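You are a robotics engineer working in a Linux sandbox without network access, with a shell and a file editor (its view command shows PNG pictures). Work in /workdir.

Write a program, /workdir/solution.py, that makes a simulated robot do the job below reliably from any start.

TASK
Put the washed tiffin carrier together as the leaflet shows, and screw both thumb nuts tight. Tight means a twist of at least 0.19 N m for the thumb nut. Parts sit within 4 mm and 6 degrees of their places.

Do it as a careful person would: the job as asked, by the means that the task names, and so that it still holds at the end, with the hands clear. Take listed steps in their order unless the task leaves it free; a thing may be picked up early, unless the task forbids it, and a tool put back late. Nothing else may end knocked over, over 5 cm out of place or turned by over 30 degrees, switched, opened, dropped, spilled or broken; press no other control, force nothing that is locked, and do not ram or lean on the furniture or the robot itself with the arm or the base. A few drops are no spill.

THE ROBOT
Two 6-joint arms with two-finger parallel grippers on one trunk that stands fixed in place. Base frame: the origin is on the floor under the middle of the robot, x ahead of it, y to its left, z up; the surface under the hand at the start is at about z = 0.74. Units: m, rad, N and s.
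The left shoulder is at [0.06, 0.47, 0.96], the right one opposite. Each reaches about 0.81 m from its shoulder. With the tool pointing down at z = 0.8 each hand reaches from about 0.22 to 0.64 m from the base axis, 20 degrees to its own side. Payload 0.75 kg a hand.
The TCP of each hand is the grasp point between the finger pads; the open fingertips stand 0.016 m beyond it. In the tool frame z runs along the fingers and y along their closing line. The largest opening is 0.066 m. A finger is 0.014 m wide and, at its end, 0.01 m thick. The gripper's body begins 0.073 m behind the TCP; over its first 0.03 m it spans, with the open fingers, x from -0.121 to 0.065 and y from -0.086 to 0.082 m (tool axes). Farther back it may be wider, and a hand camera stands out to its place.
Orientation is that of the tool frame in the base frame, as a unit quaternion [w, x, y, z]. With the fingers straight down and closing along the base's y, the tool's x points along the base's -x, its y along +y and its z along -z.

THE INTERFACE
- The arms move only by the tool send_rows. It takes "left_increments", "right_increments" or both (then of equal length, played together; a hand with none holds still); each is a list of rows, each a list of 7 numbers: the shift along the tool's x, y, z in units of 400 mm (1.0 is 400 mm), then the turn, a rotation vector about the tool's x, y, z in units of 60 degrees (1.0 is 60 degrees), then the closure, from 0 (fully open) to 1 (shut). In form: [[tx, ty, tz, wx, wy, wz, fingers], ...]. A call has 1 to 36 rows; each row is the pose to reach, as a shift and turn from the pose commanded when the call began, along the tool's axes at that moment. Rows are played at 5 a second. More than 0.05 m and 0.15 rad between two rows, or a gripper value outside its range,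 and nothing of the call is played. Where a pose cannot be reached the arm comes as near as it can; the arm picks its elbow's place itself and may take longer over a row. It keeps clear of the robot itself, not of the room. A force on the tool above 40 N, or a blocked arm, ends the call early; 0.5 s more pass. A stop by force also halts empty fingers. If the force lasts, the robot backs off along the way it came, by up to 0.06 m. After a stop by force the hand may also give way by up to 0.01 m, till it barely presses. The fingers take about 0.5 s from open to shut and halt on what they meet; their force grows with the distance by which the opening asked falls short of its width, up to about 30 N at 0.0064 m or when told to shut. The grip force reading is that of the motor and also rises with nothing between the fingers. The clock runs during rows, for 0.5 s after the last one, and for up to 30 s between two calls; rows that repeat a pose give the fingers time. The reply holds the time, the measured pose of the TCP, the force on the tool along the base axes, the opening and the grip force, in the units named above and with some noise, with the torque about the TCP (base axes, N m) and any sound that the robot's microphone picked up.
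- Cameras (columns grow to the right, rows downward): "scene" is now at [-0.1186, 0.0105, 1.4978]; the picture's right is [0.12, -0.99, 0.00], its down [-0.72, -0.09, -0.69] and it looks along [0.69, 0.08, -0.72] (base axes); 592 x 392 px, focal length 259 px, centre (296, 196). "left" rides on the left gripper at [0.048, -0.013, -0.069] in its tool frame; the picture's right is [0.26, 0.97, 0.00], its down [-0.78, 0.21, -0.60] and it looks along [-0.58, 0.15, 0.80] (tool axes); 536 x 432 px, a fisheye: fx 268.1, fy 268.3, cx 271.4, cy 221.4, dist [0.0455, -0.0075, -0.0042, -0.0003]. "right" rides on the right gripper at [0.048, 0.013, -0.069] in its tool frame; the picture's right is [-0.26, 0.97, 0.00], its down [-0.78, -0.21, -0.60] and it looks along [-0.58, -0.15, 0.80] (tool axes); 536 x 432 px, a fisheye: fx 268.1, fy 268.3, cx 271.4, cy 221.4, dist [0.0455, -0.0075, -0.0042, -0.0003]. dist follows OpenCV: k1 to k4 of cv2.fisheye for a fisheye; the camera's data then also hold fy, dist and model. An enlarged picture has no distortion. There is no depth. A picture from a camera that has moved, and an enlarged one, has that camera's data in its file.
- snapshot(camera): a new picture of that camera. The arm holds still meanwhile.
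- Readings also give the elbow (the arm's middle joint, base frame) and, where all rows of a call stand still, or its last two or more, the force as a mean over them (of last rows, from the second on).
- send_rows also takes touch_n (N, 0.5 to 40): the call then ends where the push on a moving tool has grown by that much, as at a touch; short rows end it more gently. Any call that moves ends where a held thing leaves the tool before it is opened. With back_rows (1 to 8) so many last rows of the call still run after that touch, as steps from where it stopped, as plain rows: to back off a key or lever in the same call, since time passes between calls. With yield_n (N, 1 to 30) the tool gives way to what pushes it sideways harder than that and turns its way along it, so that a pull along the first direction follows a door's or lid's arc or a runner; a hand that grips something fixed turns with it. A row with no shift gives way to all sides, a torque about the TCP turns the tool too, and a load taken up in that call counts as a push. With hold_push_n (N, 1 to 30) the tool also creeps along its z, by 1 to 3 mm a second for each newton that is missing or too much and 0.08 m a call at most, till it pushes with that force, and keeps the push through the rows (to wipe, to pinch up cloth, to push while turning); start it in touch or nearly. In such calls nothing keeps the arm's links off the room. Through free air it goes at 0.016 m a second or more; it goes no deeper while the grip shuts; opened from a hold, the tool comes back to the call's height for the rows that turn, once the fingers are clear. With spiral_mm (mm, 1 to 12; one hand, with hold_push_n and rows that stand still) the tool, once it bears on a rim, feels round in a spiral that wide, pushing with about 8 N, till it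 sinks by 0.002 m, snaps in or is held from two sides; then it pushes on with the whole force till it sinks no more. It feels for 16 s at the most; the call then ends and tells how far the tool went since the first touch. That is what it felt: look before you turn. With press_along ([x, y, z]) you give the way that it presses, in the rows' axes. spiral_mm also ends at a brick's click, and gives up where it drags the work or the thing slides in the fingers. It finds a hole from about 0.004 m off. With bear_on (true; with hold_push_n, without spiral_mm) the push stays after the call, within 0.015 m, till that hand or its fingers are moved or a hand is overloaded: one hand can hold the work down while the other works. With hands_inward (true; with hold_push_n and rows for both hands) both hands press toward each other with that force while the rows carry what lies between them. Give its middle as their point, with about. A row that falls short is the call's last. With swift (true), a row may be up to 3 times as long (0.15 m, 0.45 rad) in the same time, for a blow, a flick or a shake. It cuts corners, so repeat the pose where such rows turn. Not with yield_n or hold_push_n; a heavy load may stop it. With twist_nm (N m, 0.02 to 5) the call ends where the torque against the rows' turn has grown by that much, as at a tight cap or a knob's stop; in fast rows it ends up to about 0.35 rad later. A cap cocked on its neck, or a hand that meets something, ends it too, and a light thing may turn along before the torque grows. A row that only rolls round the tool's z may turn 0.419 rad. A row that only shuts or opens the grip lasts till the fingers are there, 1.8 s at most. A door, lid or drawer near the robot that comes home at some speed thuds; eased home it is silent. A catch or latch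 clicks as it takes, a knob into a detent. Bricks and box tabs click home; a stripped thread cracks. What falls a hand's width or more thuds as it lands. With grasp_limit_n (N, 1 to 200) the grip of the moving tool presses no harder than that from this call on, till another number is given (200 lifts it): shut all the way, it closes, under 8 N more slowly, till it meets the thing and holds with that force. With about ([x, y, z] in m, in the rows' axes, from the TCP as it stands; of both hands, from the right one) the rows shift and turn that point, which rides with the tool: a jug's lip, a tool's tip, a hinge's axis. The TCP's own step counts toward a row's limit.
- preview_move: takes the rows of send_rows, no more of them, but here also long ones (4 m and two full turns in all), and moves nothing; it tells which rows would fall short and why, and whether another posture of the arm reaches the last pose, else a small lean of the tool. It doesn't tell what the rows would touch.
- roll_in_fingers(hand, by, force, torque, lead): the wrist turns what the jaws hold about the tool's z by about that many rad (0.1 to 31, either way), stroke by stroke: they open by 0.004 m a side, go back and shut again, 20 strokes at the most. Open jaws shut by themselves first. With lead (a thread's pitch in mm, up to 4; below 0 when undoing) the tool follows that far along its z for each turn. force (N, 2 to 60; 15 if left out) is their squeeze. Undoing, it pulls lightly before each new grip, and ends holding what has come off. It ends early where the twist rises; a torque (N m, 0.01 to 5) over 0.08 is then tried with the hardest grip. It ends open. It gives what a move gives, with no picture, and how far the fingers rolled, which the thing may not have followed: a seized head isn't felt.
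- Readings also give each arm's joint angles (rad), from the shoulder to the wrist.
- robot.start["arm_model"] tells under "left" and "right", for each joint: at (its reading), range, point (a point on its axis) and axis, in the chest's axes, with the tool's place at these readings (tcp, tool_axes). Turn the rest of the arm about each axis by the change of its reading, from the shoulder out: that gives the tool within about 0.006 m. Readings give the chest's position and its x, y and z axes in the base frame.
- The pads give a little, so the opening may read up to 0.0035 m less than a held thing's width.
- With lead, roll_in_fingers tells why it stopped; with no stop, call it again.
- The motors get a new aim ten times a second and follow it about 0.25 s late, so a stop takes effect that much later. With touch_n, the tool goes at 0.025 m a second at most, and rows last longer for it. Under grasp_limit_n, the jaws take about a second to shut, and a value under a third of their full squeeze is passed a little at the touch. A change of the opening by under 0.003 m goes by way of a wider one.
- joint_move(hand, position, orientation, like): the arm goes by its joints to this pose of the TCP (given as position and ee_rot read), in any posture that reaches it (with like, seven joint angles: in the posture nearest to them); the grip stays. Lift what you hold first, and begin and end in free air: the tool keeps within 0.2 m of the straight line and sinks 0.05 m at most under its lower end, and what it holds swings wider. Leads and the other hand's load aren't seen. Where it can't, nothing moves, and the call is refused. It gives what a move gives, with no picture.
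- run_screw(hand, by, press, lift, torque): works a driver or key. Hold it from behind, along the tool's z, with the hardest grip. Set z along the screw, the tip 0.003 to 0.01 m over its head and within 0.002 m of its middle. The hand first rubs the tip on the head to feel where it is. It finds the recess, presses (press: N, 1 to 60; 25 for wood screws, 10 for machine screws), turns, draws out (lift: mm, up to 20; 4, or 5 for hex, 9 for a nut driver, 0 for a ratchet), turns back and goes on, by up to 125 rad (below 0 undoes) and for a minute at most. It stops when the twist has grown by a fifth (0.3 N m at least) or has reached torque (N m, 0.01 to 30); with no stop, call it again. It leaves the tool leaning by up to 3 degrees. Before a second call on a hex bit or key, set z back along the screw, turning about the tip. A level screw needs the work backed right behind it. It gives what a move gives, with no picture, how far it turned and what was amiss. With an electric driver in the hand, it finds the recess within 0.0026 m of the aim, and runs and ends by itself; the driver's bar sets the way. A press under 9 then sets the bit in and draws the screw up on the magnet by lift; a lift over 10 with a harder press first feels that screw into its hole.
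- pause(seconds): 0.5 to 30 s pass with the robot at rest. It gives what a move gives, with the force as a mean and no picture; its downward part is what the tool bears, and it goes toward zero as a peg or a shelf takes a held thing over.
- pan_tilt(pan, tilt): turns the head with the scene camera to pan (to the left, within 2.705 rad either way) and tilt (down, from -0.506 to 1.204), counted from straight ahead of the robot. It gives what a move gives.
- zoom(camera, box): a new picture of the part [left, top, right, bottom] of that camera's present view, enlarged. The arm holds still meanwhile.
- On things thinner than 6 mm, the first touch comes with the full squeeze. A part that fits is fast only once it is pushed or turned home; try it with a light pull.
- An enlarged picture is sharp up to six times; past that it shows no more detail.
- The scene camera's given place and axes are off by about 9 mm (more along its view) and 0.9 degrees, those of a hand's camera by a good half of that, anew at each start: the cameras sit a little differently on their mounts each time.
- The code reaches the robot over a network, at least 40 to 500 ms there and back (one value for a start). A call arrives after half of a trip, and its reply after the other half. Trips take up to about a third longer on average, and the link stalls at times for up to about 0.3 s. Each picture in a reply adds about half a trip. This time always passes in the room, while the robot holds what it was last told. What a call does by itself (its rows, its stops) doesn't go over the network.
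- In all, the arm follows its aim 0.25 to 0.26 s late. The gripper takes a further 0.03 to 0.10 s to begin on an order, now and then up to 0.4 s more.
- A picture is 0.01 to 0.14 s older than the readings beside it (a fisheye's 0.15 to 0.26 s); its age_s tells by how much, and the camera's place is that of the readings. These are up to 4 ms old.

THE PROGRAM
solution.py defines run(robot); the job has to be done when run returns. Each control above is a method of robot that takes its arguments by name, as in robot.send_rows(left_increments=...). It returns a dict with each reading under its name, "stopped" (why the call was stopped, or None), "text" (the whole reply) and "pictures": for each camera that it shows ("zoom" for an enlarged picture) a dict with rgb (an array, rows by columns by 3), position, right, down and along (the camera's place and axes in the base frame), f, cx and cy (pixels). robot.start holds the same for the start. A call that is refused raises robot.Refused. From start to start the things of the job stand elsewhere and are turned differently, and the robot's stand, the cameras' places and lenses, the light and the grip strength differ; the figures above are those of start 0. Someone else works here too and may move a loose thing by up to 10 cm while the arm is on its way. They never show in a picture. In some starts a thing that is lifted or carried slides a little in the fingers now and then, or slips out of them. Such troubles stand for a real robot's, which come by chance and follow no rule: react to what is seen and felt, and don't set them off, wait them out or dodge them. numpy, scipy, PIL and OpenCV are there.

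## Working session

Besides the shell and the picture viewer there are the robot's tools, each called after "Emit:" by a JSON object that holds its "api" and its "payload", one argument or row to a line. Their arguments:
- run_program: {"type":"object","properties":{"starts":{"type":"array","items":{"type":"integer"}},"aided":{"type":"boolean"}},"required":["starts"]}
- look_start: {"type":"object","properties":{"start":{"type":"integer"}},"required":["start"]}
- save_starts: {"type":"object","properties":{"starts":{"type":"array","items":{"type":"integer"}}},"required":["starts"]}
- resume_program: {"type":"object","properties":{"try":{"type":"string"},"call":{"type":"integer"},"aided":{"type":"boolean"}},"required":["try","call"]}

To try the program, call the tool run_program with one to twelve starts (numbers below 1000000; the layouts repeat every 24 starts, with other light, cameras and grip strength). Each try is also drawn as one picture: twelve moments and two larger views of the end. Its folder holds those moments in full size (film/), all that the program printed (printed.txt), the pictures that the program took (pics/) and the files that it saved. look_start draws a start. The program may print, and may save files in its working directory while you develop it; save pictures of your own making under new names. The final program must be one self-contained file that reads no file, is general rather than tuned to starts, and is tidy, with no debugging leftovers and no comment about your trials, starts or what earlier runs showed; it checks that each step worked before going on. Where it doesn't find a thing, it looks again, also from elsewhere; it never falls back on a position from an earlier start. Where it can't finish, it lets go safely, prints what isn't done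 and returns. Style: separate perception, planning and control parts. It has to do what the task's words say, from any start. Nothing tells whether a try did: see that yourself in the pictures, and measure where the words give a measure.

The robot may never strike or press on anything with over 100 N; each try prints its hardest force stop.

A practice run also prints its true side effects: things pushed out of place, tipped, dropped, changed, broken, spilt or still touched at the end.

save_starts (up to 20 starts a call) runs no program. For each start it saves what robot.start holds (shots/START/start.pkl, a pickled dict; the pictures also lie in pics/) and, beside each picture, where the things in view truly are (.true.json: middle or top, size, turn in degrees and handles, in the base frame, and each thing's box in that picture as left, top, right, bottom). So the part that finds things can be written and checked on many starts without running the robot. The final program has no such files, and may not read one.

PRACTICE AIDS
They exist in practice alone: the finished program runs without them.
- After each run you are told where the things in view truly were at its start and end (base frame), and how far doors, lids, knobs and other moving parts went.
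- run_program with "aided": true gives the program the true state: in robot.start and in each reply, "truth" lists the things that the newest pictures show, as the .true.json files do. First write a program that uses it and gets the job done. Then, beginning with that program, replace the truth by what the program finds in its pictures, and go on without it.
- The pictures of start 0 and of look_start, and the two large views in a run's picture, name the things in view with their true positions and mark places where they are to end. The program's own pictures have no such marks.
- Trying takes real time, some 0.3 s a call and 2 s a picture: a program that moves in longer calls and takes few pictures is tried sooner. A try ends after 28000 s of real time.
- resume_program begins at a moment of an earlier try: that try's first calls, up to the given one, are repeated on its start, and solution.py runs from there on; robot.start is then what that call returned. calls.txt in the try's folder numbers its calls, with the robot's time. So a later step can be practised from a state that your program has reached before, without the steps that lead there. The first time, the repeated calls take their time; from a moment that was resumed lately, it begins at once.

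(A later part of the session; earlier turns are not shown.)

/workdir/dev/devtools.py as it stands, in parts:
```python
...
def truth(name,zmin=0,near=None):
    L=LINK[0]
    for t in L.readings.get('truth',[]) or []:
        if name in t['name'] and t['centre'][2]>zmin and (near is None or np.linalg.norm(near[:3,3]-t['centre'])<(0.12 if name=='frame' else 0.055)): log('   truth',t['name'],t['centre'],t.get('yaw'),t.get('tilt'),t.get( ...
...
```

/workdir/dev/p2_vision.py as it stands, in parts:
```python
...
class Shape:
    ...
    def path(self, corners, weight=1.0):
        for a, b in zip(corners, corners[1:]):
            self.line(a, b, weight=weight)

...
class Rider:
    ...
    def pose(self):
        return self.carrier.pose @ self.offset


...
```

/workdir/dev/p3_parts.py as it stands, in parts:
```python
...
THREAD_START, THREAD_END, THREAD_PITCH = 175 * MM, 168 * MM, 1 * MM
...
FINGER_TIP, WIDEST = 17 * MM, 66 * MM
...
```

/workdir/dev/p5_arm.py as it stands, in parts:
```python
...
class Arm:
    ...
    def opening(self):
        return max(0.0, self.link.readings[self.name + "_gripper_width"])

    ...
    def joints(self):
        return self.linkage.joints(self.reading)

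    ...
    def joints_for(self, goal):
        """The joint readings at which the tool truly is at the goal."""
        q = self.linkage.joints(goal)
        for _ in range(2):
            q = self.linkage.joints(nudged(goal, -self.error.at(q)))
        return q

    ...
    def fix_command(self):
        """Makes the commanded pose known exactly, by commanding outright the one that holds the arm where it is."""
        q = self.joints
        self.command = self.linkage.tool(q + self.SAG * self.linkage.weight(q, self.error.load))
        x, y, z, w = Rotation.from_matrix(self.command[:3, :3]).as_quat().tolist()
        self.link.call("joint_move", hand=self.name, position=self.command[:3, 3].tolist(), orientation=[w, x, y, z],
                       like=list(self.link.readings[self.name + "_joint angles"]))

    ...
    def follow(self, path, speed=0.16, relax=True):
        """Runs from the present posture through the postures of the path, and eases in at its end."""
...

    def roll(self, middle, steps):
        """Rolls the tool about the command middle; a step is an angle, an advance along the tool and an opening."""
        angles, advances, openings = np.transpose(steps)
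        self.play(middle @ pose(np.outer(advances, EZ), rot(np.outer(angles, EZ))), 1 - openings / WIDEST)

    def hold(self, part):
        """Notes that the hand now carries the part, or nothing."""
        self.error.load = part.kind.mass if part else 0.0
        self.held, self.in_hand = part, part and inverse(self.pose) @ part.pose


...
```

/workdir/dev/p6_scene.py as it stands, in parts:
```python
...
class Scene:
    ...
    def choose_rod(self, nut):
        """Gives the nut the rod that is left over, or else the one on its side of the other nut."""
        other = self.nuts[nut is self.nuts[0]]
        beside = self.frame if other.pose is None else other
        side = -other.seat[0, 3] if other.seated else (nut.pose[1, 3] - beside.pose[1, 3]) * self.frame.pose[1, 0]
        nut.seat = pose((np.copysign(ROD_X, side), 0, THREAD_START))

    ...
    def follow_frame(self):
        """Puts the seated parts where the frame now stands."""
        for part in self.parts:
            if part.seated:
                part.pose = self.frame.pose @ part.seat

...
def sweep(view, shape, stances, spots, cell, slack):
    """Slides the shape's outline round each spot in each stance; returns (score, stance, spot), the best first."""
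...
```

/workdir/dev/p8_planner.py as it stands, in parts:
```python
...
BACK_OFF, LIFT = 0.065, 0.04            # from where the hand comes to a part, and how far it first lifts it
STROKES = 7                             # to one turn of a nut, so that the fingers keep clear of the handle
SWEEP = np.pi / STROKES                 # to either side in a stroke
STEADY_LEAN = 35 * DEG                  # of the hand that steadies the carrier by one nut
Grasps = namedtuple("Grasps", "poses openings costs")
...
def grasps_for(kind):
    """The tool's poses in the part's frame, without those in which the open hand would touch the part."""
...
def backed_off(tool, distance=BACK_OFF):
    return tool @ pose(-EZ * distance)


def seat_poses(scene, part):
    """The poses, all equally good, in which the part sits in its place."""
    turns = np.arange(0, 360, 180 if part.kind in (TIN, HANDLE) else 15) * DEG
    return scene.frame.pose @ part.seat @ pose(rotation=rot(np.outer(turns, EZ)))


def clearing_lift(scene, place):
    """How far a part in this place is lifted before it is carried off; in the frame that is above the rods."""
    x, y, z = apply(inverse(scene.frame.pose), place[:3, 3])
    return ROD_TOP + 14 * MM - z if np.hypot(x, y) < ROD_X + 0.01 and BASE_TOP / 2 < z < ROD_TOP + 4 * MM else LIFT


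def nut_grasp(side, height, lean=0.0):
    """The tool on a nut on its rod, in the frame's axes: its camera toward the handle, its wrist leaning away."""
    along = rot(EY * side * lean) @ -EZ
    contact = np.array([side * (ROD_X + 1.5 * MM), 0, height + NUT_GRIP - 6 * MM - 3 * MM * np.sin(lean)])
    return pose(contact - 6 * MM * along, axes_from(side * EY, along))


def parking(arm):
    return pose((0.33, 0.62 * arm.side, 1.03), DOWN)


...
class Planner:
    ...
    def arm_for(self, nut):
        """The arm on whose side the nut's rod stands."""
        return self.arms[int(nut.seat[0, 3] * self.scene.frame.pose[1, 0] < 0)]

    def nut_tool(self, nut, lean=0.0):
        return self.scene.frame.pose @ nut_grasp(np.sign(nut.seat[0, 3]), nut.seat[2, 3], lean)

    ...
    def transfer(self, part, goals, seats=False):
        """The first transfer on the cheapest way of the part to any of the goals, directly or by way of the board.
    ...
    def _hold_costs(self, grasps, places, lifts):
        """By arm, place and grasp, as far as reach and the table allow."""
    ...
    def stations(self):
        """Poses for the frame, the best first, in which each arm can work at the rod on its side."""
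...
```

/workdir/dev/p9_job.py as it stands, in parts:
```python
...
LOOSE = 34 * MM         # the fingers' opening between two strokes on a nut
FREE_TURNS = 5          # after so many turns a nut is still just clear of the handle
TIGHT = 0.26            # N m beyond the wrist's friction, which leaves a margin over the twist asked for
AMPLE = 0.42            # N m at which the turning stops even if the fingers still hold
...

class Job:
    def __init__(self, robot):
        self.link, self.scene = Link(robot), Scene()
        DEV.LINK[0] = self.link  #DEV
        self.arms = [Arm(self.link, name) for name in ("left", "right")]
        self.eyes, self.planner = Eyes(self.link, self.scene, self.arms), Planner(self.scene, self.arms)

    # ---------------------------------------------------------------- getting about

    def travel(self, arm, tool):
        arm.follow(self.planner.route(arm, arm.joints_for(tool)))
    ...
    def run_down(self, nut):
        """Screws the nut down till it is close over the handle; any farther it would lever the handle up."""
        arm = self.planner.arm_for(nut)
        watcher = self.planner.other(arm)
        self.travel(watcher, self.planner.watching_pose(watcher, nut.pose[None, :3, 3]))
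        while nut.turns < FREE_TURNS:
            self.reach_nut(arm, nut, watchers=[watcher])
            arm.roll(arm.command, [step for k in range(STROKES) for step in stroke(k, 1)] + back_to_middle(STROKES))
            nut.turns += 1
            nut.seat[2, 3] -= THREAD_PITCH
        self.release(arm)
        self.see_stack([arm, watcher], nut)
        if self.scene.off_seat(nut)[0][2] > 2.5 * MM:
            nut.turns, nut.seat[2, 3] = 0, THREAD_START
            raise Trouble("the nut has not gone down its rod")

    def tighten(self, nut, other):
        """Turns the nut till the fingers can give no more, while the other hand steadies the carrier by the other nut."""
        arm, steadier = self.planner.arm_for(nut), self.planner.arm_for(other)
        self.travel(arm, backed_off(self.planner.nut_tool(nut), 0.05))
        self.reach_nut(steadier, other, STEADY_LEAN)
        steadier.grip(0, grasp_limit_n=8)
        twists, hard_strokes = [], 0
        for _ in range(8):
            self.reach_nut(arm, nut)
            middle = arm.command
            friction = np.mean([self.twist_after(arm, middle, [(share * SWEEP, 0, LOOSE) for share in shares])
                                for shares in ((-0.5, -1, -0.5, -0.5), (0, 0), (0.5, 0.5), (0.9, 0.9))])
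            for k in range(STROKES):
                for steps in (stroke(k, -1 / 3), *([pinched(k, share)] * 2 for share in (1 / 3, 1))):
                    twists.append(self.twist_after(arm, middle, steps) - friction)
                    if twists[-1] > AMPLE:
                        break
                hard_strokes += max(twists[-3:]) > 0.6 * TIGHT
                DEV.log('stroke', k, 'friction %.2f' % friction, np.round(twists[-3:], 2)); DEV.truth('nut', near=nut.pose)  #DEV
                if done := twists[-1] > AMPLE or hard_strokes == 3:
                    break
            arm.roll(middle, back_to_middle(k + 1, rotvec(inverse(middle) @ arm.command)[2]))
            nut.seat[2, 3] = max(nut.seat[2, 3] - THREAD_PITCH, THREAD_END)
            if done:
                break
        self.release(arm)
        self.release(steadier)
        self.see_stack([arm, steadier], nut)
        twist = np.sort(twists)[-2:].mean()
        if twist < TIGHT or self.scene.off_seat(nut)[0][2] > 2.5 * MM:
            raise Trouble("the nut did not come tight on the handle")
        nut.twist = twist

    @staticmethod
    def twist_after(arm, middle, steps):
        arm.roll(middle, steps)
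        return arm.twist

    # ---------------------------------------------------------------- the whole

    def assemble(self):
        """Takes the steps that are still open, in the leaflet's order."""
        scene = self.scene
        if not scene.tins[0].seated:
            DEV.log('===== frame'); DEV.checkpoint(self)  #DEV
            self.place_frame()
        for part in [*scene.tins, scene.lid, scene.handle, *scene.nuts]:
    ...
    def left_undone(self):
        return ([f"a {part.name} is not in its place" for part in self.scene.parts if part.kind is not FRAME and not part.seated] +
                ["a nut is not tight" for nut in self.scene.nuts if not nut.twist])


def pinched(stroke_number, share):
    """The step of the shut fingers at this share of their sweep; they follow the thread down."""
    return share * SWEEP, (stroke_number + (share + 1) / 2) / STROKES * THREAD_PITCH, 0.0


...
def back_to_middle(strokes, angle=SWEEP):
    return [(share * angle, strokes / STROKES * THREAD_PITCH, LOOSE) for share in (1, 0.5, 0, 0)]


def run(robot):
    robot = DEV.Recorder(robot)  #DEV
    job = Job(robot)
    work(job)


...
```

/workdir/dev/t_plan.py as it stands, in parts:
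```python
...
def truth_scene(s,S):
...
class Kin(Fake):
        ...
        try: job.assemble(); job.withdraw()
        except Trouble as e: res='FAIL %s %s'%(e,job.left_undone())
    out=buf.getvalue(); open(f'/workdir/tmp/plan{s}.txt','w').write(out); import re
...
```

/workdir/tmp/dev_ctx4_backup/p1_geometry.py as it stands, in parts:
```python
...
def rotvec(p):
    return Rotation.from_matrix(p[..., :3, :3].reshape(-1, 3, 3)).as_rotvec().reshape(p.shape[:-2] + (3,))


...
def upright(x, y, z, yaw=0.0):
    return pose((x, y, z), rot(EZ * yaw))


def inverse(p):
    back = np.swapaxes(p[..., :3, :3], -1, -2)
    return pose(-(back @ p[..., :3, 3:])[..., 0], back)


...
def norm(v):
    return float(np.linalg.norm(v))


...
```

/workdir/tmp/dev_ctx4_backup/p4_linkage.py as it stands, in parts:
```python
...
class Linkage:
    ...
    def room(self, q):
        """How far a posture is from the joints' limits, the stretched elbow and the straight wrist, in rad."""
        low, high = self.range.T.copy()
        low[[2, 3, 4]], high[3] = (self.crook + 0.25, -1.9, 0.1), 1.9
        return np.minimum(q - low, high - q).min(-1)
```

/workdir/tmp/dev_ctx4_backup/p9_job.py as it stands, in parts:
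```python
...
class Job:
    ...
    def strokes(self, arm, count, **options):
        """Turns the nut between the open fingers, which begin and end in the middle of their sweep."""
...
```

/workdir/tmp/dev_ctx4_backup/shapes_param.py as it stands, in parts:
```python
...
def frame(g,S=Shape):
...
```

```bash
cd /workdir/dev; cat p2_vision.py
```

```text
from p1_geometry import *  #DEV
from functools import cached_property, lru_cache
from scipy.spatial import ConvexHull

# ======================================================================================
# Perception 1: edge models of rigid things, fitted to any number of pictures at once.
# ======================================================================================

CONTOUR = 2


class Shape:
    """The edges that a thing shows and the solids with which it hides things, in its own frame.

    An edge sample has a point, a tangent, a direction to one of its sides, a weight, and a
    shade: +1 if the picture gets brighter toward that side, -1 if darker, 0 if either may be,
    and CONTOUR for a dark thing's edge that shows only where the background lies on that side.
    """

    def __init__(self, spacing=1.0 * MM, mesh=7 * MM):
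        self.spacing, self.mesh = spacing, mesh
        self.samples = np.zeros((0, 11))
        self.limbs, self.walls, self.discs, self.hulls = [], [], [], []
        self.facets = np.zeros((0, 3, 3))

    @staticmethod
    def _rows(points, tangents, sides, shade, weight):
        n = len(points)
        return np.c_[points, np.broadcast_to(tangents, (n, 3)), np.broadcast_to(sides, (n, 3)),
                     np.full(n, shade), np.full(n, weight)]

    def _line(self, a, b, side, shade, weight):
        a, b = np.asarray(a, float), np.asarray(b, float)
        n = max(2, int(norm(b - a) / self.spacing))
        return self._rows(a + np.outer((np.arange(n) + 0.5) / n, b - a), unit(b - a), side, shade, weight)

    def line(self, a, b, side=EZ, shade=0, weight=1.0):
        self.samples = np.r_[self.samples, self._line(a, b, side, shade, weight)]

    def path(self, corners, weight=1.0):
        for a, b in zip(corners, corners[1:]):
            self.line(a, b, weight=weight)

    def circle(self, centre, radius, shade=0, weight=1.0, arc=(0, 2 * np.pi), side=None):
        n = max(16, int(radius * (arc[1] - arc[0]) / self.spacing))
        angle = arc[0] + (np.arange(n) + 0.5) / n * (arc[1] - arc[0])
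        out = np.c_[np.cos(angle), np.sin(angle), np.zeros(n)]
        rows = self._rows(centre + radius * out, np.cross(EZ, out), out if side is None else side, shade, weight)
        self.samples = np.r_[self.samples, rows]

    def limb(self, a, b, radius, shade=0, weight=1.0):
        """The two outlines of a round bar, which depend on where it is seen from."""
        self.limbs.append((np.asarray(a, float), np.asarray(b, float), radius, shade, weight))

    def cylinder(self, centre, radius, low, high, lid=True):
        self.walls.append((np.asarray(centre, float), radius, low, high))
        self.discs += [(np.asarray(centre, float), radius, z) for z in ((low, high) if lid else (low,))]

    def hull(self, corners):
        hull = ConvexHull(corners)
        self.hulls.append(np.unique(hull.equations.round(7), axis=0))
        self.facets = np.r_[self.facets, hull.points[hull.simplices]]

    def box(self, low, high):
        self.hull([(x, y, z) for x in (low[0], high[0]) for y in (low[1], high[1]) for z in (low[2], high[2])])

    @cached_property
    def skin(self):
        """Points spread over the surfaces of the solids."""
        points = []
        for facet in self.facets:
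            n = int(np.ptp(facet, axis=0).max() / self.mesh) + 1
            u, v = np.mgrid[:n + 1, :n + 1].reshape(2, -1)
            points.append((np.c_[u, v, n - u - v][u + v <= n] / n) @ facet)
        steps = lambda low, high: np.linspace(low, high, int((high - low) / self.mesh) + 2)
        rings = [(centre, radius, z) for centre, radius, low, high in self.walls for z in steps(low, high)]
        rings += [(centre, r, z) for centre, radius, z in self.discs for r in steps(0, radius)[::2]]
        for centre, radius, z in rings:
            angle = np.linspace(0, 2 * np.pi, int(2 * np.pi * radius / self.mesh) + 4)
            points.append(np.c_[centre + radius * np.c_[np.cos(angle), np.sin(angle)], np.full(len(angle), z)])
        points = np.concatenate(points)
        return points[np.unique(np.round(points / (0.6 * self.mesh)), axis=0, return_index=True)[1]]

    @cached_property
    def corners(self):
        return np.unique(self.facets.reshape(-1, 3), axis=0)

    @cached_property
    def radius(self):
        return float(np.linalg.norm(self.skin, axis=1).max())

    def distance(self, points):
        """How far the nearest of the points stays outside the solids; never more than the true distance."""
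        gaps = [(points @ planes[:, :3].T + planes[:, 3]).max(1) for planes in self.hulls]
        gaps += [np.maximum(np.linalg.norm(points[:, :2] - centre, axis=1) - radius,
                            np.maximum(low - points[:, 2], points[:, 2] - high))
                 for centre, radius, low, high in self.walls]
        return float(np.min(gaps, initial=np.inf))

    def edges(self, eye):
        rows = [self.samples]
        for a, b, radius, shade, weight in self.limbs:
            axis = unit(b - a)
            toward = eye - a - axis * ((eye - a) @ axis)
            sine = min(radius / norm(toward), 0.99)
            for sign in (1, -1):
                out = unit(toward) * sine + sign * np.cross(axis, unit(toward)) * np.sqrt(1 - sine ** 2)
                rows.append(self._line(a + radius * out, b + radius * out, out, shade, weight))
        return np.concatenate(rows)

    def hides(self, eye, points):
        """Which of the points lie behind a solid as seen from the eye."""
        ray = points - eye
        end = 1 - 0.8 * MM / np.linalg.norm(ray, axis=1)
        hidden = np.zeros(len(points), bool)
        with np.errstate(divide="ignore", invalid="ignore"):
            for centre, radius, low, high in self.walls:
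                start = eye[:2] - centre
                a, b = (ray[:, :2] ** 2).sum(1), ray[:, :2] @ start
                root = np.sqrt(b * b - a * (start @ start - radius ** 2))
                for t in ((-b - root) / a, (-b + root) / a):
                    z = eye[2] + t * ray[:, 2]
                    hidden |= (t > 0) & (t < end) & (z > low) & (z < high)
            for centre, radius, z in self.discs:
                t = (z - eye[2]) / ray[:, 2]
                spot = eye[:2] - centre + t[:, None] * ray[:, :2]
                hidden |= (t > 0) & (t < end) & ((spot ** 2).sum(1) < radius ** 2)
            for planes in self.hulls:
                slope = ray @ planes[:, :3].T
                t = -(planes[:, :3] @ eye + planes[:, 3]) / slope
                enter = np.where(slope < 0, t, 0).max(1).clip(0)
                leave = np.where(slope >= 0, t, 1).min(1)
                hidden |= enter < np.minimum(leave, end)
        return hidden


class Node:
    """Something with a pose to be estimated: a camera, or a thing with a shape."""

    def __init__(self, place, shape=None):
        self.pose, self.shape = place, shape


class Rider:
    """A shape that moves with a node."""

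    def __init__(self, carrier, offset, shape):
        self.carrier, self.offset, self.shape = carrier, offset, shape

    @property
    def pose(self):
        return self.carrier.pose @ self.offset


def hidden_by(screens, eye, points):
    """Which of the points lie behind any of the screens as seen from the eye."""
    hidden = np.zeros(len(points), bool)
    for screen in screens if len(points) else ():
        back = inverse(screen.pose)
        hidden |= screen.shape.hides(apply(back, eye), apply(back, points))
    return hidden


class View:
    """One picture with its lens, and the node that stands for its camera. A whole picture bears its camera's name."""

    def __init__(self, picture, camera=None, name=None):
        self.rgb, self.name = np.asarray(picture["rgb"]), name
        self.given = pose(picture["position"], orthonormal(np.c_[picture["right"], picture["down"], picture["along"]]))
        self.camera = camera or Node(self.given)
        self.focal = np.array([picture["f"], picture.get("fy", picture["f"])])
        self.centre = np.array([picture["cx"], picture["cy"]]) - 0.5
        self.fisheye = np.asarray(picture["dist"], float) if picture.get("model") == "fisheye" else None
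        self.size = np.array(self.rgb.shape[1::-1])
        self.image = cv2.GaussianBlur(self.rgb.astype(np.float32), (0, 0), 0.7)
        self.screens = []       # what hides things in this picture alone
        self._maps = {}

    @property
    def eye(self):
        return self.camera.pose[:3, 3]

    def pixels(self, local):
        """Picture places of points that are given in the camera's frame."""
        if self.fisheye is None:
            return self.centre + self.focal * local[..., :2] / np.maximum(local[..., 2:], 1e-4)
        radius = np.linalg.norm(local[..., :2], axis=-1, keepdims=True) + 1e-9
        angle = np.minimum(np.arctan2(radius, local[..., 2:]), 1.4)
        bent = angle * np.polyval(np.r_[self.fisheye[::-1], 1], angle ** 2)
        return self.centre + self.focal * local[..., :2] * bent / radius

    def project(self, points):
        return self.pixels(apply(inverse(self.camera.pose), points))

    def rays(self, pixels):
        flat = (np.asarray(pixels, float) - self.centre) / self.focal
        if self.fisheye is not None:
            bent = np.linalg.norm(flat, axis=-1, keepdims=True) + 1e-9
            angle = bent
            for _ in range(6):
                angle = bent / np.polyval(np.r_[self.fisheye[::-1], 1], angle ** 2)
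            flat = flat / bent * np.tan(np.minimum(angle, 1.5))
        return unit(np.concatenate([flat, np.ones(flat.shape[:-1] + (1,))], -1)) @ self.camera.pose[:3, :3].T

    def on_level(self, pixels, height):
        rays = self.rays(pixels)
        return self.eye + rays * ((height - self.eye[2]) / np.minimum(rays[..., 2:], -1e-3))

    def contains(self, pixels, margin=3):
        inside = ((pixels > margin) & (pixels < self.size - 1 - margin)).all(-1)
        if self.fisheye is not None:
            inside &= np.linalg.norm((pixels - self.centre) / self.focal, axis=-1) < 1.08
        return inside

    def scale(self, point):
        """Pixels per metre at that point."""
        return self.focal[0] / norm(point - self.eye)

    def colours(self, pixels):
        grid = np.asarray(pixels, np.float32)
        flat = grid.reshape(-1, grid.shape[-2], 2)
        found = cv2.remap(self.image, flat, None, cv2.INTER_LINEAR, borderMode=cv2.BORDER_REPLICATE)
        return found.reshape(grid.shape[:-1] + (3,))

    def edge_maps(self, slack):
        """How well each pixel bears out an edge within slack pixels: [shade known, direction, row, column]."""
        slack = int(round(slack))
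        if slack not in self._maps:
            smooth = cv2.GaussianBlur(self.image, (0, 0), 0.7)
            gx, gy = (cv2.Sobel(smooth, cv2.CV_32F, *order) / 8 for order in ((1, 0), (0, 1)))
            xx, xy, yy = (gx * gx).sum(2), (gx * gy).sum(2), (gy * gy).sum(2)
            gx, gy, total = gx.sum(2), gy.sum(2), xx + yy + 1e-3
            strength = 255 * total / (total + EDGE_FLOOR ** 2)
            disc = cv2.getStructuringElement(cv2.MORPH_ELLIPSE, (2 * slack + 1,) * 2)
            widened = lambda m: cv2.GaussianBlur(cv2.dilate(m, disc), (0, 0), 0.5 + 0.5 * slack)
            maps = np.zeros((2, DIRECTIONS) + total.shape, np.uint8)
            for k in range(DIRECTIONS // 2):
                c, s = (np.float32(v) for v in heading(2 * np.pi * k / DIRECTIONS)[:2])
                along = (strength * ((c * c * xx + 2 * c * s * xy + s * s * yy) / total) ** 8).astype(np.uint8)
                rising = c * gx + s * gy > 0
                maps[0, k] = maps[0, k + DIRECTIONS // 2] = widened(along)
                maps[1, k], maps[1, k + DIRECTIONS // 2] = widened(along * rising), widened(along * ~rising)
            maps[:, :, [0, -1]] = maps[:, :, :, [0, -1]] = UNSEEN
            self._maps = {slack: maps}
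        return self._maps[slack]

    def window(self, pixels, margin):
        """The corners of the part of the picture that holds the pixels."""
        return np.clip([pixels.min(0) - margin, pixels.max(0) + margin], 0, self.size).astype(int)

    def busy(self, point, radius, slack):
        """Whether edges that run crosswise to each other show near the point."""
        (left, top), (right, bottom) = self.window(self.project(point[None]), radius * self.scale(point))
        strongest = self.edge_maps(slack)[0, :, top:bottom, left:right].max((1, 2), initial=0)
        return np.minimum(strongest, np.roll(strongest, DIRECTIONS // 4)).max() > 2 * UNSEEN

    def blank(self, thing, slack):
        """Takes what the thing covers out of the edge maps."""
        (left, top), (right, bottom) = self.window(self.project(apply(thing.pose, thing.shape.skin)), 12)
        if right - left < 2 or bottom - top < 2:
            return
        probes = np.mgrid[top:bottom:2, left:right:2][::-1].transpose(1, 2, 0)
        far = self.eye + 3 * self.rays(probes).reshape(-1, 3)
        covered = hidden_by([thing], self.eye, far).reshape(probes.shape[:2]).astype(np.uint8)
        covered = cv2.dilate(cv2.resize(covered, (right - left, bottom - top)), np.ones((2 * slack + 5,) * 2))
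        self.edge_maps(slack)[:, :, top:bottom, left:right][:, :, covered > 0] = UNSEEN


EDGE_FLOOR = 5.0        # colour change per pixel at which an edge counts by half
DIRECTIONS = 24
INDEPENDENT = 60        # samples of one outline beyond this many tell little that is new
UNSEEN = 50             # what a place counts in the edge maps, out of 255, where it cannot be seen


class Outline:
    """The edge samples of one thing that one view should show, and the picture's edges near them."""

    def __init__(self, view, thing, screens, gap=3.0, margin=3):
        self.view, self.thing = view, thing
        rows = thing.shape.edges(apply(inverse(thing.pose), view.eye))
        pixels = view.project(apply(thing.pose, rows[:, :3]))
        travelled = np.cumsum(np.r_[0, np.linalg.norm(np.diff(pixels, axis=0), axis=1).clip(0, gap)])
        rows = rows[view.contains(pixels, margin) & (np.diff(np.floor(travelled / gap + 1e-6), prepend=-1) > 0)]
        world = apply(thing.pose, rows[:, :3])
        hidden = hidden_by({thing, *screens, *(view.screens if margin > 0 else ())}, view.eye, world)
        contour = rows[:, 9] == CONTOUR
        if contour.any():
            eye = apply(inverse(thing.pose), view.eye)
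            hidden[contour] |= thing.shape.hides(eye, 2 * (rows[contour, :3] + 0.5 * MM * rows[contour, 6:9]) - eye)
        self.rows = rows[~hidden]
        self.weight = self.rows[:, 10]
        self.pixels, self.normals, self.shade = self.seen_at(inverse(view.camera.pose) @ thing.pose)

    def __len__(self):
        return len(self.rows)

    def seen_at(self, relative):
        """Pixels, edge normals and expected shading for one or many poses of the thing in the camera's frame."""
        turn = np.swapaxes(relative[..., :3, :3], -1, -2)
        points = self.rows[:, :3] @ turn + relative[..., None, :3, 3]
        pixels = self.view.pixels(points)
        along, aside = (self.view.pixels(points + 1e-4 * self.rows[:, k:k + 3] @ turn) - pixels for k in (3, 6))
        normals = unit(along[..., ::-1] * [1, -1])
        return pixels, normals, self.rows[:, 9] * np.sign((aside * normals).sum(-1))

    def _cells(self, pixels, normals, shade):
        """Where the samples are to be looked up in the flattened edge maps."""
        angle = np.arctan2(normals[..., 1], normals[..., 0]) + np.pi * (shade < 0)
        layer = np.round(angle / (2 * np.pi) * DIRECTIONS).astype(int) % DIRECTIONS + DIRECTIONS * (shade != 0)
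        u, v = np.moveaxis(np.round(pixels).astype(int), -1, 0)
        return (layer * self.view.size[1] + v) * self.view.size[0] + u

    def _agreement(self, cells, slack):
        share = self.weight / (255 * self.weight.sum() + 1e-9)
        return self.view.edge_maps(slack).take(cells, mode="clip") @ share.astype(np.float32)

    def scores(self, relatives, slack):
        """The share of the outline that the picture bears out, for each of the poses."""
        scores = []
        for chunk in np.array_split(relatives, 1 + len(relatives) * len(self) // 100000):
            pixels, normals, shade = self.seen_at(chunk)
            scores.append(self._agreement(self._cells(pixels.clip(0, self.view.size - 1), normals, shade), slack))
        return np.concatenate(scores)

    def slid(self, shifts, slack):
        """The same for shifts of the whole outline across the picture."""
        shifts = np.round(shifts).astype(int) @ (1, self.view.size[0])
        return self._agreement(self._cells(self.pixels, self.normals, self.shade) + shifts[:, None], slack)

    def search(self, reach):
        """Notes the edges that cross each sample's normal within reach pixels."""
        steps = np.arange(-np.ceil(reach) - 2, np.ceil(reach) + 2.1, 0.5)
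        across = self.pixels[:, None] + steps[:, None] * self.normals[:, None]
        aside = self.normals[:, None, ::-1] * [1, -1]
        profile = sum(self.view.colours(across + k * aside) for k in (-1.2, 0, 1.2)) / 3
        change = profile[:, 2:] - profile[:, :-2]
        slope = np.linalg.norm(change, axis=2)
        left, middle, right = slope[:, :-2], slope[:, 1:-1], slope[:, 2:]
        peak = (middle >= left) & (middle > right) & (change[:, 1:-1].sum(2) * self.shade[:, None] >= 0)
        self.offsets = steps[2:-2] + 0.25 * (left - right) / np.minimum(left - 2 * middle + right, -1e-6) * peak
        best = (middle * peak).max(1, keepdims=True)
        self.strength = peak * middle ** 2 / (middle ** 2 + EDGE_FLOOR ** 2 + 0.1 * best ** 2)

    def pulls(self, blur):
        """Per sample: the way to the likeliest edge in pixels, the belief in it, and its change with the point."""
        back = inverse(self.view.camera.pose)
        world = apply(self.thing.pose, self.rows[:, :3])
        local = apply(back, world)
        pixels = self.view.pixels(local)
        gap = self.offsets - ((pixels - self.pixels) * self.normals).sum(1)[:, None]
        likely = self.strength * np.exp(-0.5 * (gap / blur) ** 2)
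        total = likely.sum(1)
        gradient = np.stack([((self.view.pixels(local + 1e-5 * axis) - pixels) * self.normals).sum(1) / 1e-5
                             for axis in back[:3, :3].T], 1)
        return (likely * gap).sum(1) / (total + 1e-9), total / (total + 0.15), gradient, world

    def support(self, blur=1.2):
        """The share of the outline that has an edge of the picture right on it."""
        if not len(self):
            return 0.0
        self.search(3 * blur)
        return float(self.pulls(blur)[1] @ self.weight / self.weight.sum())


def spread(shift, turn):
    """The stiffness of a belief that a pose is right within these deviations (per axis or for all)."""
    return np.diag(1 / np.r_[np.broadcast_to(shift, 3), np.broadcast_to(turn, 3)] ** 2)


def adjust(views, things, beliefs, screens=(), reaches=(8, 4, 2), before=None):
    """Moves the nodes in beliefs, {node: stiffness}, till the things' edges lie on those of the pictures.

    The beliefs are about the present poses, or about those given in before, where a Rider ties
    a node to another one. Returns each node's covariance.
    """
    slots = {node: slice(6 * i, 6 * i + 6) for i, node in enumerate(beliefs)}
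    before = {node: (before or {}).get(node, node.pose) for node in beliefs}
    for reach in reaches:
        outlines = [Outline(view, thing, [*things, *screens]) for view in views for thing in things
                    if thing in slots or view.camera in slots]
        outlines = [outline for outline in outlines if len(outline)]
        for outline in outlines:
            outline.search(reach * 1.5)
        for blur in np.maximum(reach * np.array([0.6, 0.5, 0.4, 0.33, 0.33]), 0.8):
            normal, pull = np.zeros((6 * len(slots),) * 2), np.zeros(6 * len(slots))
            for node, slot in slots.items():
                expected, rows = before[node], np.eye(len(pull))[slot]
                if isinstance(expected, Rider):
                    rows[:, slots[expected.carrier]] = -lever(node.pose[:3, 3] - expected.carrier.pose[:3, 3])
                    expected = expected.pose
                normal += rows.T @ beliefs[node] @ rows
                pull += rows.T @ beliefs[node] @ difference(expected, node.pose)
            for outline in outlines:
                gap, belief, gradient, world = outline.pulls(blur)
                jacobian = np.zeros((len(gap), len(pull)))
                for node, sign in ((outline.thing, 1), (outline.view.camera, -1)):
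                    if node in slots:
                        jacobian[:, slots[node]] = sign * np.c_[gradient, np.cross(world - node.pose[:3, 3], gradient)]
                noise = blur ** 2 + (0.4 * MM) ** 2 * (gradient ** 2).sum(1)
                weight = outline.weight * belief
                weighted = jacobian.T * (weight / noise / (1 + weight.sum() / INDEPENDENT))
                normal += weighted @ jacobian
                pull += weighted @ gap
            step = np.linalg.solve(normal, pull)
            for node, slot in slots.items():
                node.pose = nudged(node.pose, step[slot])
    covariance = np.linalg.inv(normal)
    return {node: covariance[slot, slot] for node, slot in slots.items()}


def grid(*axes):
    """All steps that combine the given values along the six axes of a nudge."""
    return np.stack(np.meshgrid(*[np.atleast_1d(a).astype(float) for a in axes], indexing="ij"), -1).reshape(-1, 6)


def span(half, step):
    return np.arange(-int(half / step), int(half / step) + 1) * step


def best_step(views, things, node, steps, slack, screens=(), penalty=0.0):
    """Moves the node, a thing or a camera, by the step that fits the pictures best; returns that score."""
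    places = nudged(node.pose, steps)
    total, weight = np.zeros(len(steps)), 1e-9
    for view in views:
        for thing in things:
            outline = Outline(view, thing, [*things, *screens], gap=max(6.0, 2.5 * slack))
            if len(outline):
                relative = (inverse(view.camera.pose) @ places if thing is node else inverse(places) @ thing.pose)
                total += outline.scores(relative, slack) * outline.weight.sum()
                weight += outline.weight.sum()
    best = np.argmax(total / weight - penalty)
    node.pose = places[best]
    return float(total[best] / weight)


def likeliest_step(views, things, node, covariance, screens=()):
    """Moves the node to the best of many poses drawn from its belief, first coarsely and then finely."""
    start, root = node.pose, np.linalg.cholesky(covariance)
    draws = np.r_[np.zeros((1, 6)), np.random.default_rng(0).normal(size=(1200, 6))] @ root.T
    for width, slack in ((1.4, 6), (0.4, 3)):
        off = np.linalg.solve(root, (difference(node.pose, start) + width * draws).T)
        best_step(views, things, node, width * draws, slack, screens, penalty=0.002 * (off ** 2).sum(0))
```

```bash
cd /workdir/dev; cat > /tmp/d1.py <<'E'
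import sys; sys.path.insert(0,'/workdir/dev')
from t_plan import *
R=Kin(0); job=Job(R); S=job.scene; truth_scene(0,S)
print(S.frame.pose.round(2))
for x,y in((0.36,0),(0.4,0),(0.44,0)):
  for arm in job.arms:
    facing=upright(x,y,0.75,arm.side*np.pi/2)
    tools = [nut_grasp(1, THREAD_START + BACK_OFF), backed_off(nut_grasp(1, THREAD_START, STEADY_LEAN))]
    tools += [nut_grasp(1, THREAD_END) @ upright(0, 0, 0, turn) for turn in (SWEEP, -SWEEP)]
    q=arm.linkage.joints(facing@tools)
    print(arm.name,x,arm.linkage.room(q).round(2)); print(q.round(2))
print(arm.linkage.range.round(2), arm.linkage.crook)
print(tools[0].round(2),tools[1].round(2))
E
python3 /tmp/d1.py
```

```text
[[ 0.    1.    0.    0.38]
 [-1.    0.    0.    0.06]
 [ 0.    0.    1.    0.75]
 [ 0.    0.    0.    1.  ]]
left 0.36 [0.56 0.85 0.71 0.11]
[[-0.92  0.5   1.01  0.    1.63 -2.49]
 [-0.67  0.13  1.74 -0.58  0.95 -1.98]
 [-0.92  0.52  1.22  0.    1.4  -2.04]
 [-0.92  0.52  1.22  0.    1.4  -2.94]]
right 0.36 [0.56 0.85 0.11 0.71]
[[0.92 0.5  1.01 0.   1.63 2.49]
 [0.67 0.13 1.74 0.58 0.95 1.97]
 [0.92 0.52 1.22 0.   1.4  2.94]
 [0.92 0.52 1.22 0.   1.4  2.04]]
left 0.4 [0.35 0.91 0.6  0.18]
[[-0.86  0.63  0.79  0.    1.72 -2.43]
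 [-0.61  0.23  1.6  -0.59  1.01 -1.94]
 [-0.86  0.62  1.05  0.    1.47 -1.98]
 [-0.86  0.62  1.05  0.    1.47 -2.88]]
right 0.4 [0.35 0.91 0.18 0.6 ]
[[0.86 0.63 0.79 0.   1.72 2.43]
 [0.61 0.23 1.6  0.59 1.01 1.94]
 [0.86 0.62 1.05 0.   1.47 2.88]
 [0.86 0.62 1.05 0.   1.47 1.98]]
left 0.44 [-0.07  0.88  0.37  0.23]
[[-0.8   0.85  0.38  0.    1.91 -2.37]
 [-0.56  0.34  1.44 -0.58  1.09 -1.93]
 [-0.8   0.75  0.82  0.    1.58 -1.93]
 [-0.8   0.75  0.82  0.    1.58 -2.82]]
right 0.44 [-0.07  0.88  0.23  0.37]
[[0.8  0.85 0.38 0.   1.91 2.37]
 [0.56 0.34 1.44 0.58 1.09 1.93]
 [0.8  0.75 0.82 0.   1.58 2.82]
 [0.8  0.75 0.82 0.   1.58 1.93]]
[[-3.05  3.05]
 [-1.82  1.22]
 [ 0.03  3.11]
 [-3.05  3.05]
 [-1.83  2.2 ]
 [-3.05  3.05]] 0.196013967880447
[[-1.    0.    0.    0.08]
 [ 0.    1.    0.    0.  ]
 [ 0.    0.   -1.    0.26]
 [ 0.    0.    0.    1.  ]] [[-0.82  0.   -0.57  0.12]
 [ 0.    1.    0.    0.  ]
 [ 0.57  0.   -0.82  0.25]
 [ 0.    0.    0.    1.  ]]
```

```bash
cd /workdir/dev; python3 - <<'E'
import re
s=open('p8_planner.py').read()
s=s.replace('''STROKES = 7                             # to one turn of a nut, so that the fingers keep clear of the handle
SWEEP = np.pi / STROKES                 # to either side in a stroke
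''','')
s=s.replace('''            tools = [nut_grasp(1, THREAD_START + BACK_OFF), backed_off(nut_grasp(1, THREAD_START, STEADY_LEAN))]
            tools += [nut_grasp(1, THREAD_END) @ upright(0, 0, 0, turn) for turn in (SWEEP, -SWEEP)]
''','''            tools = [backed_off(nut_grasp(1, THREAD_START, lean)) for lean in (0, STEADY_LEAN)]
''')
open('p8_planner.py','w').write(s)
s=open('p9_job.py').read()
s=s.replace('''FREE_TURNS = 5 ''','''SWEEP = np.pi / 7       # how far they may roll to either side and keep clear of the handle
FREE_TURNS = 5 ''')
s=s.replace('''

class Job:''','''

class Strokes:
    """The to and fro of the fingers in one turn of a nut, as wide as the handle and the wrist's range allow.

    A step is the share of the sweep to roll to, the number of its stroke, and the opening.
    """

    def __init__(self, arm):
        self.arm, self.start = arm, arm.command
        low, high = np.clip(arm.linkage.range[5] + (0.05, -0.05) - arm.joints[5], -SWEEP, SWEEP)
        self.count = int(np.ceil(1.99 * np.pi / max(high - low, 0.2)))
        self.middle, self.share = (low + high) / 2, 0.0

    def play(self, steps):
        """Plays the steps, following the thread down, and returns the twist that is read at their end."""
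        shares, numbers, openings = np.transpose(steps)
        advances = (numbers + (openings == 0) * (shares + 1) / 2) / self.count * THREAD_PITCH
        rolls = self.middle + shares * np.pi / self.count
        self.arm.play(self.start @ pose(np.outer(advances, EZ), rot(np.outer(rolls, EZ))), 1 - openings / WIDEST)
        self.share = shares[-1]
        return self.arm.twist

    @staticmethod
    def stroke(number, end=1):
        """The fingers open, go back, shut on the nut and turn it to this share of their sweep."""
        going_back = [(share, number, LOOSE) for share in (1, 0.35, -0.35, -1, -1)[2 * (number == 0):]]
        return going_back + [(share, number, 0) for share in (-1, -1 / 3, 1 / 3, 1) if share <= end] + [(end, number, 0)]

    def whole_turn(self):
        self.play([step for number in range(self.count) for step in self.stroke(number)])
        self.let_go(self.count)

    def let_go(self, number):
        self.play([(share * self.share, number, LOOSE) for share in (1, 0.5, 0, 0)])

    def friction(self):
        """The twist that is read as the open fingers roll forward."""
        return np.mean([self.play([(share, 0, LOOSE) for share in shares])
                        for shares in ((-0.5, -1, -0.5, -0.5), (0, 0), (0.5, 0.5), (0.9, 0.9))])

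    def hard_stroke(self, number, friction):
        """One stroke in thirds, which ends early at ample twist; returns the twists."""
        twists = []
        for steps in (self.stroke(number, -1 / 3), [(1 / 3, number, 0)] * 2, [(1, number, 0)] * 2):
            if max(twists, default=0) < AMPLE:
                twists.append(self.play(steps) - friction)
        return twists


class Job:''',1)
s=s.replace('''            arm.roll(arm.command, [step for k in range(STROKES) for step in stroke(k, 1)] + back_to_middle(STROKES))
''','''            Strokes(arm).whole_turn()
''')
a=s.index("            middle = arm.command\n"); b=s.index("            nut.seat[2, 3] = max(")
s=s[:a]+'''            strokes = Strokes(arm)
            friction = strokes.friction()
            for number in range(strokes.count):
                twists.append(strokes.hard_stroke(number, friction))
                DEV.log('stroke', number, 'of', strokes.count, 'friction %.2f' % friction, np.round(twists[-1], 2)); DEV.truth('nut', near=nut.pose)  #DEV
                if done := max(twists[-1]) >= AMPLE or sum(max(stroke) > 0.6 * TIGHT for stroke in twists) == 3:
                    break
            strokes.let_go(number + 1)
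'''+s[b:]
s=s.replace("twists, hard_strokes = [], 0","twists = []").replace("np.sort(twists)[-2:].mean()","np.sort(np.concatenate(twists))[-2:].mean()")
a=s.index("    @staticmethod\n    def twist_after"); b=s.index("    # ---------------------------------------------------------------- the whole")
s=s[:a]+s[b:]
a=s.index("def pinched("); b=s.index("def run(robot)")
s=s[:a]+s[b:]
open('p9_job.py','w').write(s)
s=open('p5_arm.py').read()
a=s.index("    def roll(self"); b=s.index("    def hold(self")
s=s[:a]+s[b:]
open('p5_arm.py','w').write(s)
s=open('t_plan.py').read()
s=s.replace("res='FAIL %s %s'%(e,job.left_undone())","res='FAIL %s (%d undone)'%(e,len(job.left_undone()))")
open('t_plan.py','w').write(s)
E
export OMP_NUM_THREADS=1 OPENBLAS_NUM_THREADS=1; (timeout 560 python3 t_plan.py 0 1 2 3 4 5 6 7 8 9 10 11 2>&1 | tail -30 >/tmp/a.txt &  timeout 560 python3 t_plan.py 12 13 14 15 16 17 18 19 20 21 22 23 2>&1 | tail -30 > /tmp/b.txt; wait); cat /tmp/a.txt /tmp/b.txt
```

```text
0 ok 70s rows 2336 [0.37 0.02] 0 
1 FAIL no hand can bring the nut to its place (3 undone) 53s rows 1459 [ 0.35 -0.01] 0 
2 FAIL no hand can bring the nut to its place (4 undone) 42s rows 913 [0.36 0.01] -1 
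3 FAIL no hand can bring the nut to its place (4 undone) 46s rows 966 [0.34 0.03] 1 
4 FAIL no hand can bring the nut to its place (3 undone) 52s rows 1482 [0.4 0. ] 1 
5 FAIL no hand can bring the nut to its place (4 undone) 41s rows 877 [ 0.35 -0.05] 10 
6 FAIL there is no place for the frame that both hands reach (9 undone) 0s rows 44 [ 0.5 -0.1] 8 
7 FAIL there is no clear way for the right arm (5 undone) 38s rows 904 [ 0.35 -0.03] 3 
8 FAIL there is no clear way for the left arm (4 undone) 58s rows 1017 [0.38 0.  ] -1 h1:1.3
9 FAIL no hand can bring the nut to its place (3 undone) 51s rows 1440 [ 0.35 -0.03] 4 
10 FAIL no hand can bring the nut to its place (3 undone) 50s rows 1521 [ 0.35 -0.01] 0 
11 FAIL no hand can bring the nut to its place (4 undone) 43s rows 925 [ 0.36 -0.  ] -1 
12 FAIL no hand can bring the nut to its place (3 undone) 54s rows 1512 [ 0.35 -0.03] 0 
13 FAIL no hand can bring the nut to its place (3 undone) 54s rows 1467 [0.36 0.  ] -4 
14 FAIL no hand can bring the nut to its place (4 undone) 44s rows 933 [0.39 0.01] -3 
15 FAIL no hand can bring the handle to its place (5 undone) 35s rows 778 [0.36 0.  ] -3 
16 FAIL no hand can bring the nut to its place (4 undone) 43s rows 954 [0.38 0.  ] 0 f1:1.2 f1:1.2
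17 FAIL no hand can bring the nut to its place (3 undone) 55s rows 1475 [0.36 0.01] 0 
18 FAIL no hand can bring the nut to its place (3 undone) 47s rows 1432 [ 0.36 -0.01] -1 
19 FAIL no hand can bring the nut to its place (3 undone) 63s rows 1621 [ 0.39 -0.01] 0 h2:1.3 h2:0.6
20 ok 70s rows 2186 [0.38 0.02] -1 
21 FAIL no hand can bring the nut to its place (3 undone) 59s rows 1492 [0.38 0.  ] 0 
```

```bash
cd /workdir/dev; cat ../tmp/plan3.txt | cut -c1-200; cat > /tmp/d1.py <<'E'
import sys; sys.path.insert(0,'/workdir/dev')
from t_plan import *
s=int(sys.argv[1])
R=Kin(s); job=Job(R); S=job.scene; truth_scene(s,S); P=job.planner
for a in job.arms: a.fix_command(); a.follow(a.joints_for(parking(a)[None]))
S.frame.pose=next(P.stations())
for p in [*S.tins,S.lid,S.handle]: p.seated=True
S.follow_frame()
for nut in S.nuts:
    S.choose_rod(nut); print(nut.pose[:3,3].round(3),nut.seat[:3,3],P.arm_for(nut).name)
    g=grasps_for(NUT); goals=seat_poses(S,nut); places=np.concatenate([[nut.pose],goals]); lifts=np.array([clearing_lift(S,p) for p in places]); print(lifts[:2], len(g.poses))
    c=P._hold_costs(g,places,lifts)
    askew = np.linalg.norm(rotvec(goals[:, None] @ g.poses @ inverse(P.nut_tool(nut))), axis=-1)
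    print(np.isfinite(c[:,0]).sum(1), np.isfinite(c[:,1:]).sum((1,2)), (np.isfinite(c[:,1:])&(askew<16*DEG)).sum((1,2)))
    print(c[:,0,:12].round(2))
    try: t=P.transfer(nut,goals,True)
    except Trouble as e: print(e)
E
python3 /tmp/d1.py 3
```

```text
   station [0.335 0.029] [-0.088  0.025  0.     0.     0.     0.   ] 0.97
   plan frame [(0, 20, 0, 1)] [np.float64(0.04), np.float64(0.49)] 24
   plan frame [(0, 20, 0, 1)] [np.float64(0.04), np.float64(0.49)] 24
   plan frame [(0, 0, 0, 1)] [np.float64(0.0), np.float64(0.47)] 2
   plan tin [(1, 67, 0, 1)] [np.float64(0.08), np.float64(0.08)] 2
   plan tin [(1, 0, 0, 1)] [np.float64(0.0), np.float64(0.07)] 2
   watch 510 1.29 [-0.25  0.09  0.05]
   plan tin [(0, 64, 0, 1)] [np.float64(0.0), np.float64(0.0)] 2
   plan tin [(0, 0, 0, 1)] [np.float64(0.0), np.float64(0.0)] 2
   watch 478 1.48 [-0.26 -0.15  0.05]
   plan tin [(0, 52, 0, 2)] [np.float64(0.01), np.float64(0.0)] 2
   plan tin [(0, 0, 0, 2)] [np.float64(0.0), np.float64(0.0)] 2
   watch 478 1.48 [-0.26 -0.15  0.05]
   plan lid [(1, 3, 0, 5)] [np.float64(0.04), np.float64(0.11)] 2
   plan lid [(1, 0, 0, 5)] [np.float64(0.0), np.float64(0.09)] 2
   watch 515 1.36 [-0.29  0.1   0.05]
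   plan handle [(0, 58, 0, 1)] [np.float64(0.78), np.float64(0.2)] 2
   plan handle [(0, 0, 0, 1)] [np.float64(0.0), np.float64(0.09)] 2
   watch 478 1.48 [-0.26 -0.15  0.05]
   station [0.335 0.029] [-0.088  0.025  0.     0.     0.     0.   ] 0.97
[ 0.328 -0.109  0.75 ] [0.0741 0.     0.175 ] right
[0.04 0.02] 132
[ 0 11] [ 600 1140] [ 0 36]
[[ inf  inf  inf  inf  inf  inf  inf  inf  inf  inf  inf  inf]
 [0.   0.   0.   0.02 0.    inf 0.   0.27 0.   0.   0.   0.  ]]
no hand can bring the nut to its place
[ 0.525 -0.03   0.75 ] [-0.0741  0.      0.175 ] left
[0.04 0.02] 132
[0 0] [1308  384] [36  0]
[[inf inf inf inf inf inf inf inf inf inf inf inf]
 [inf inf inf inf inf inf inf inf inf inf inf inf]]
no hand can bring the nut to its place
```

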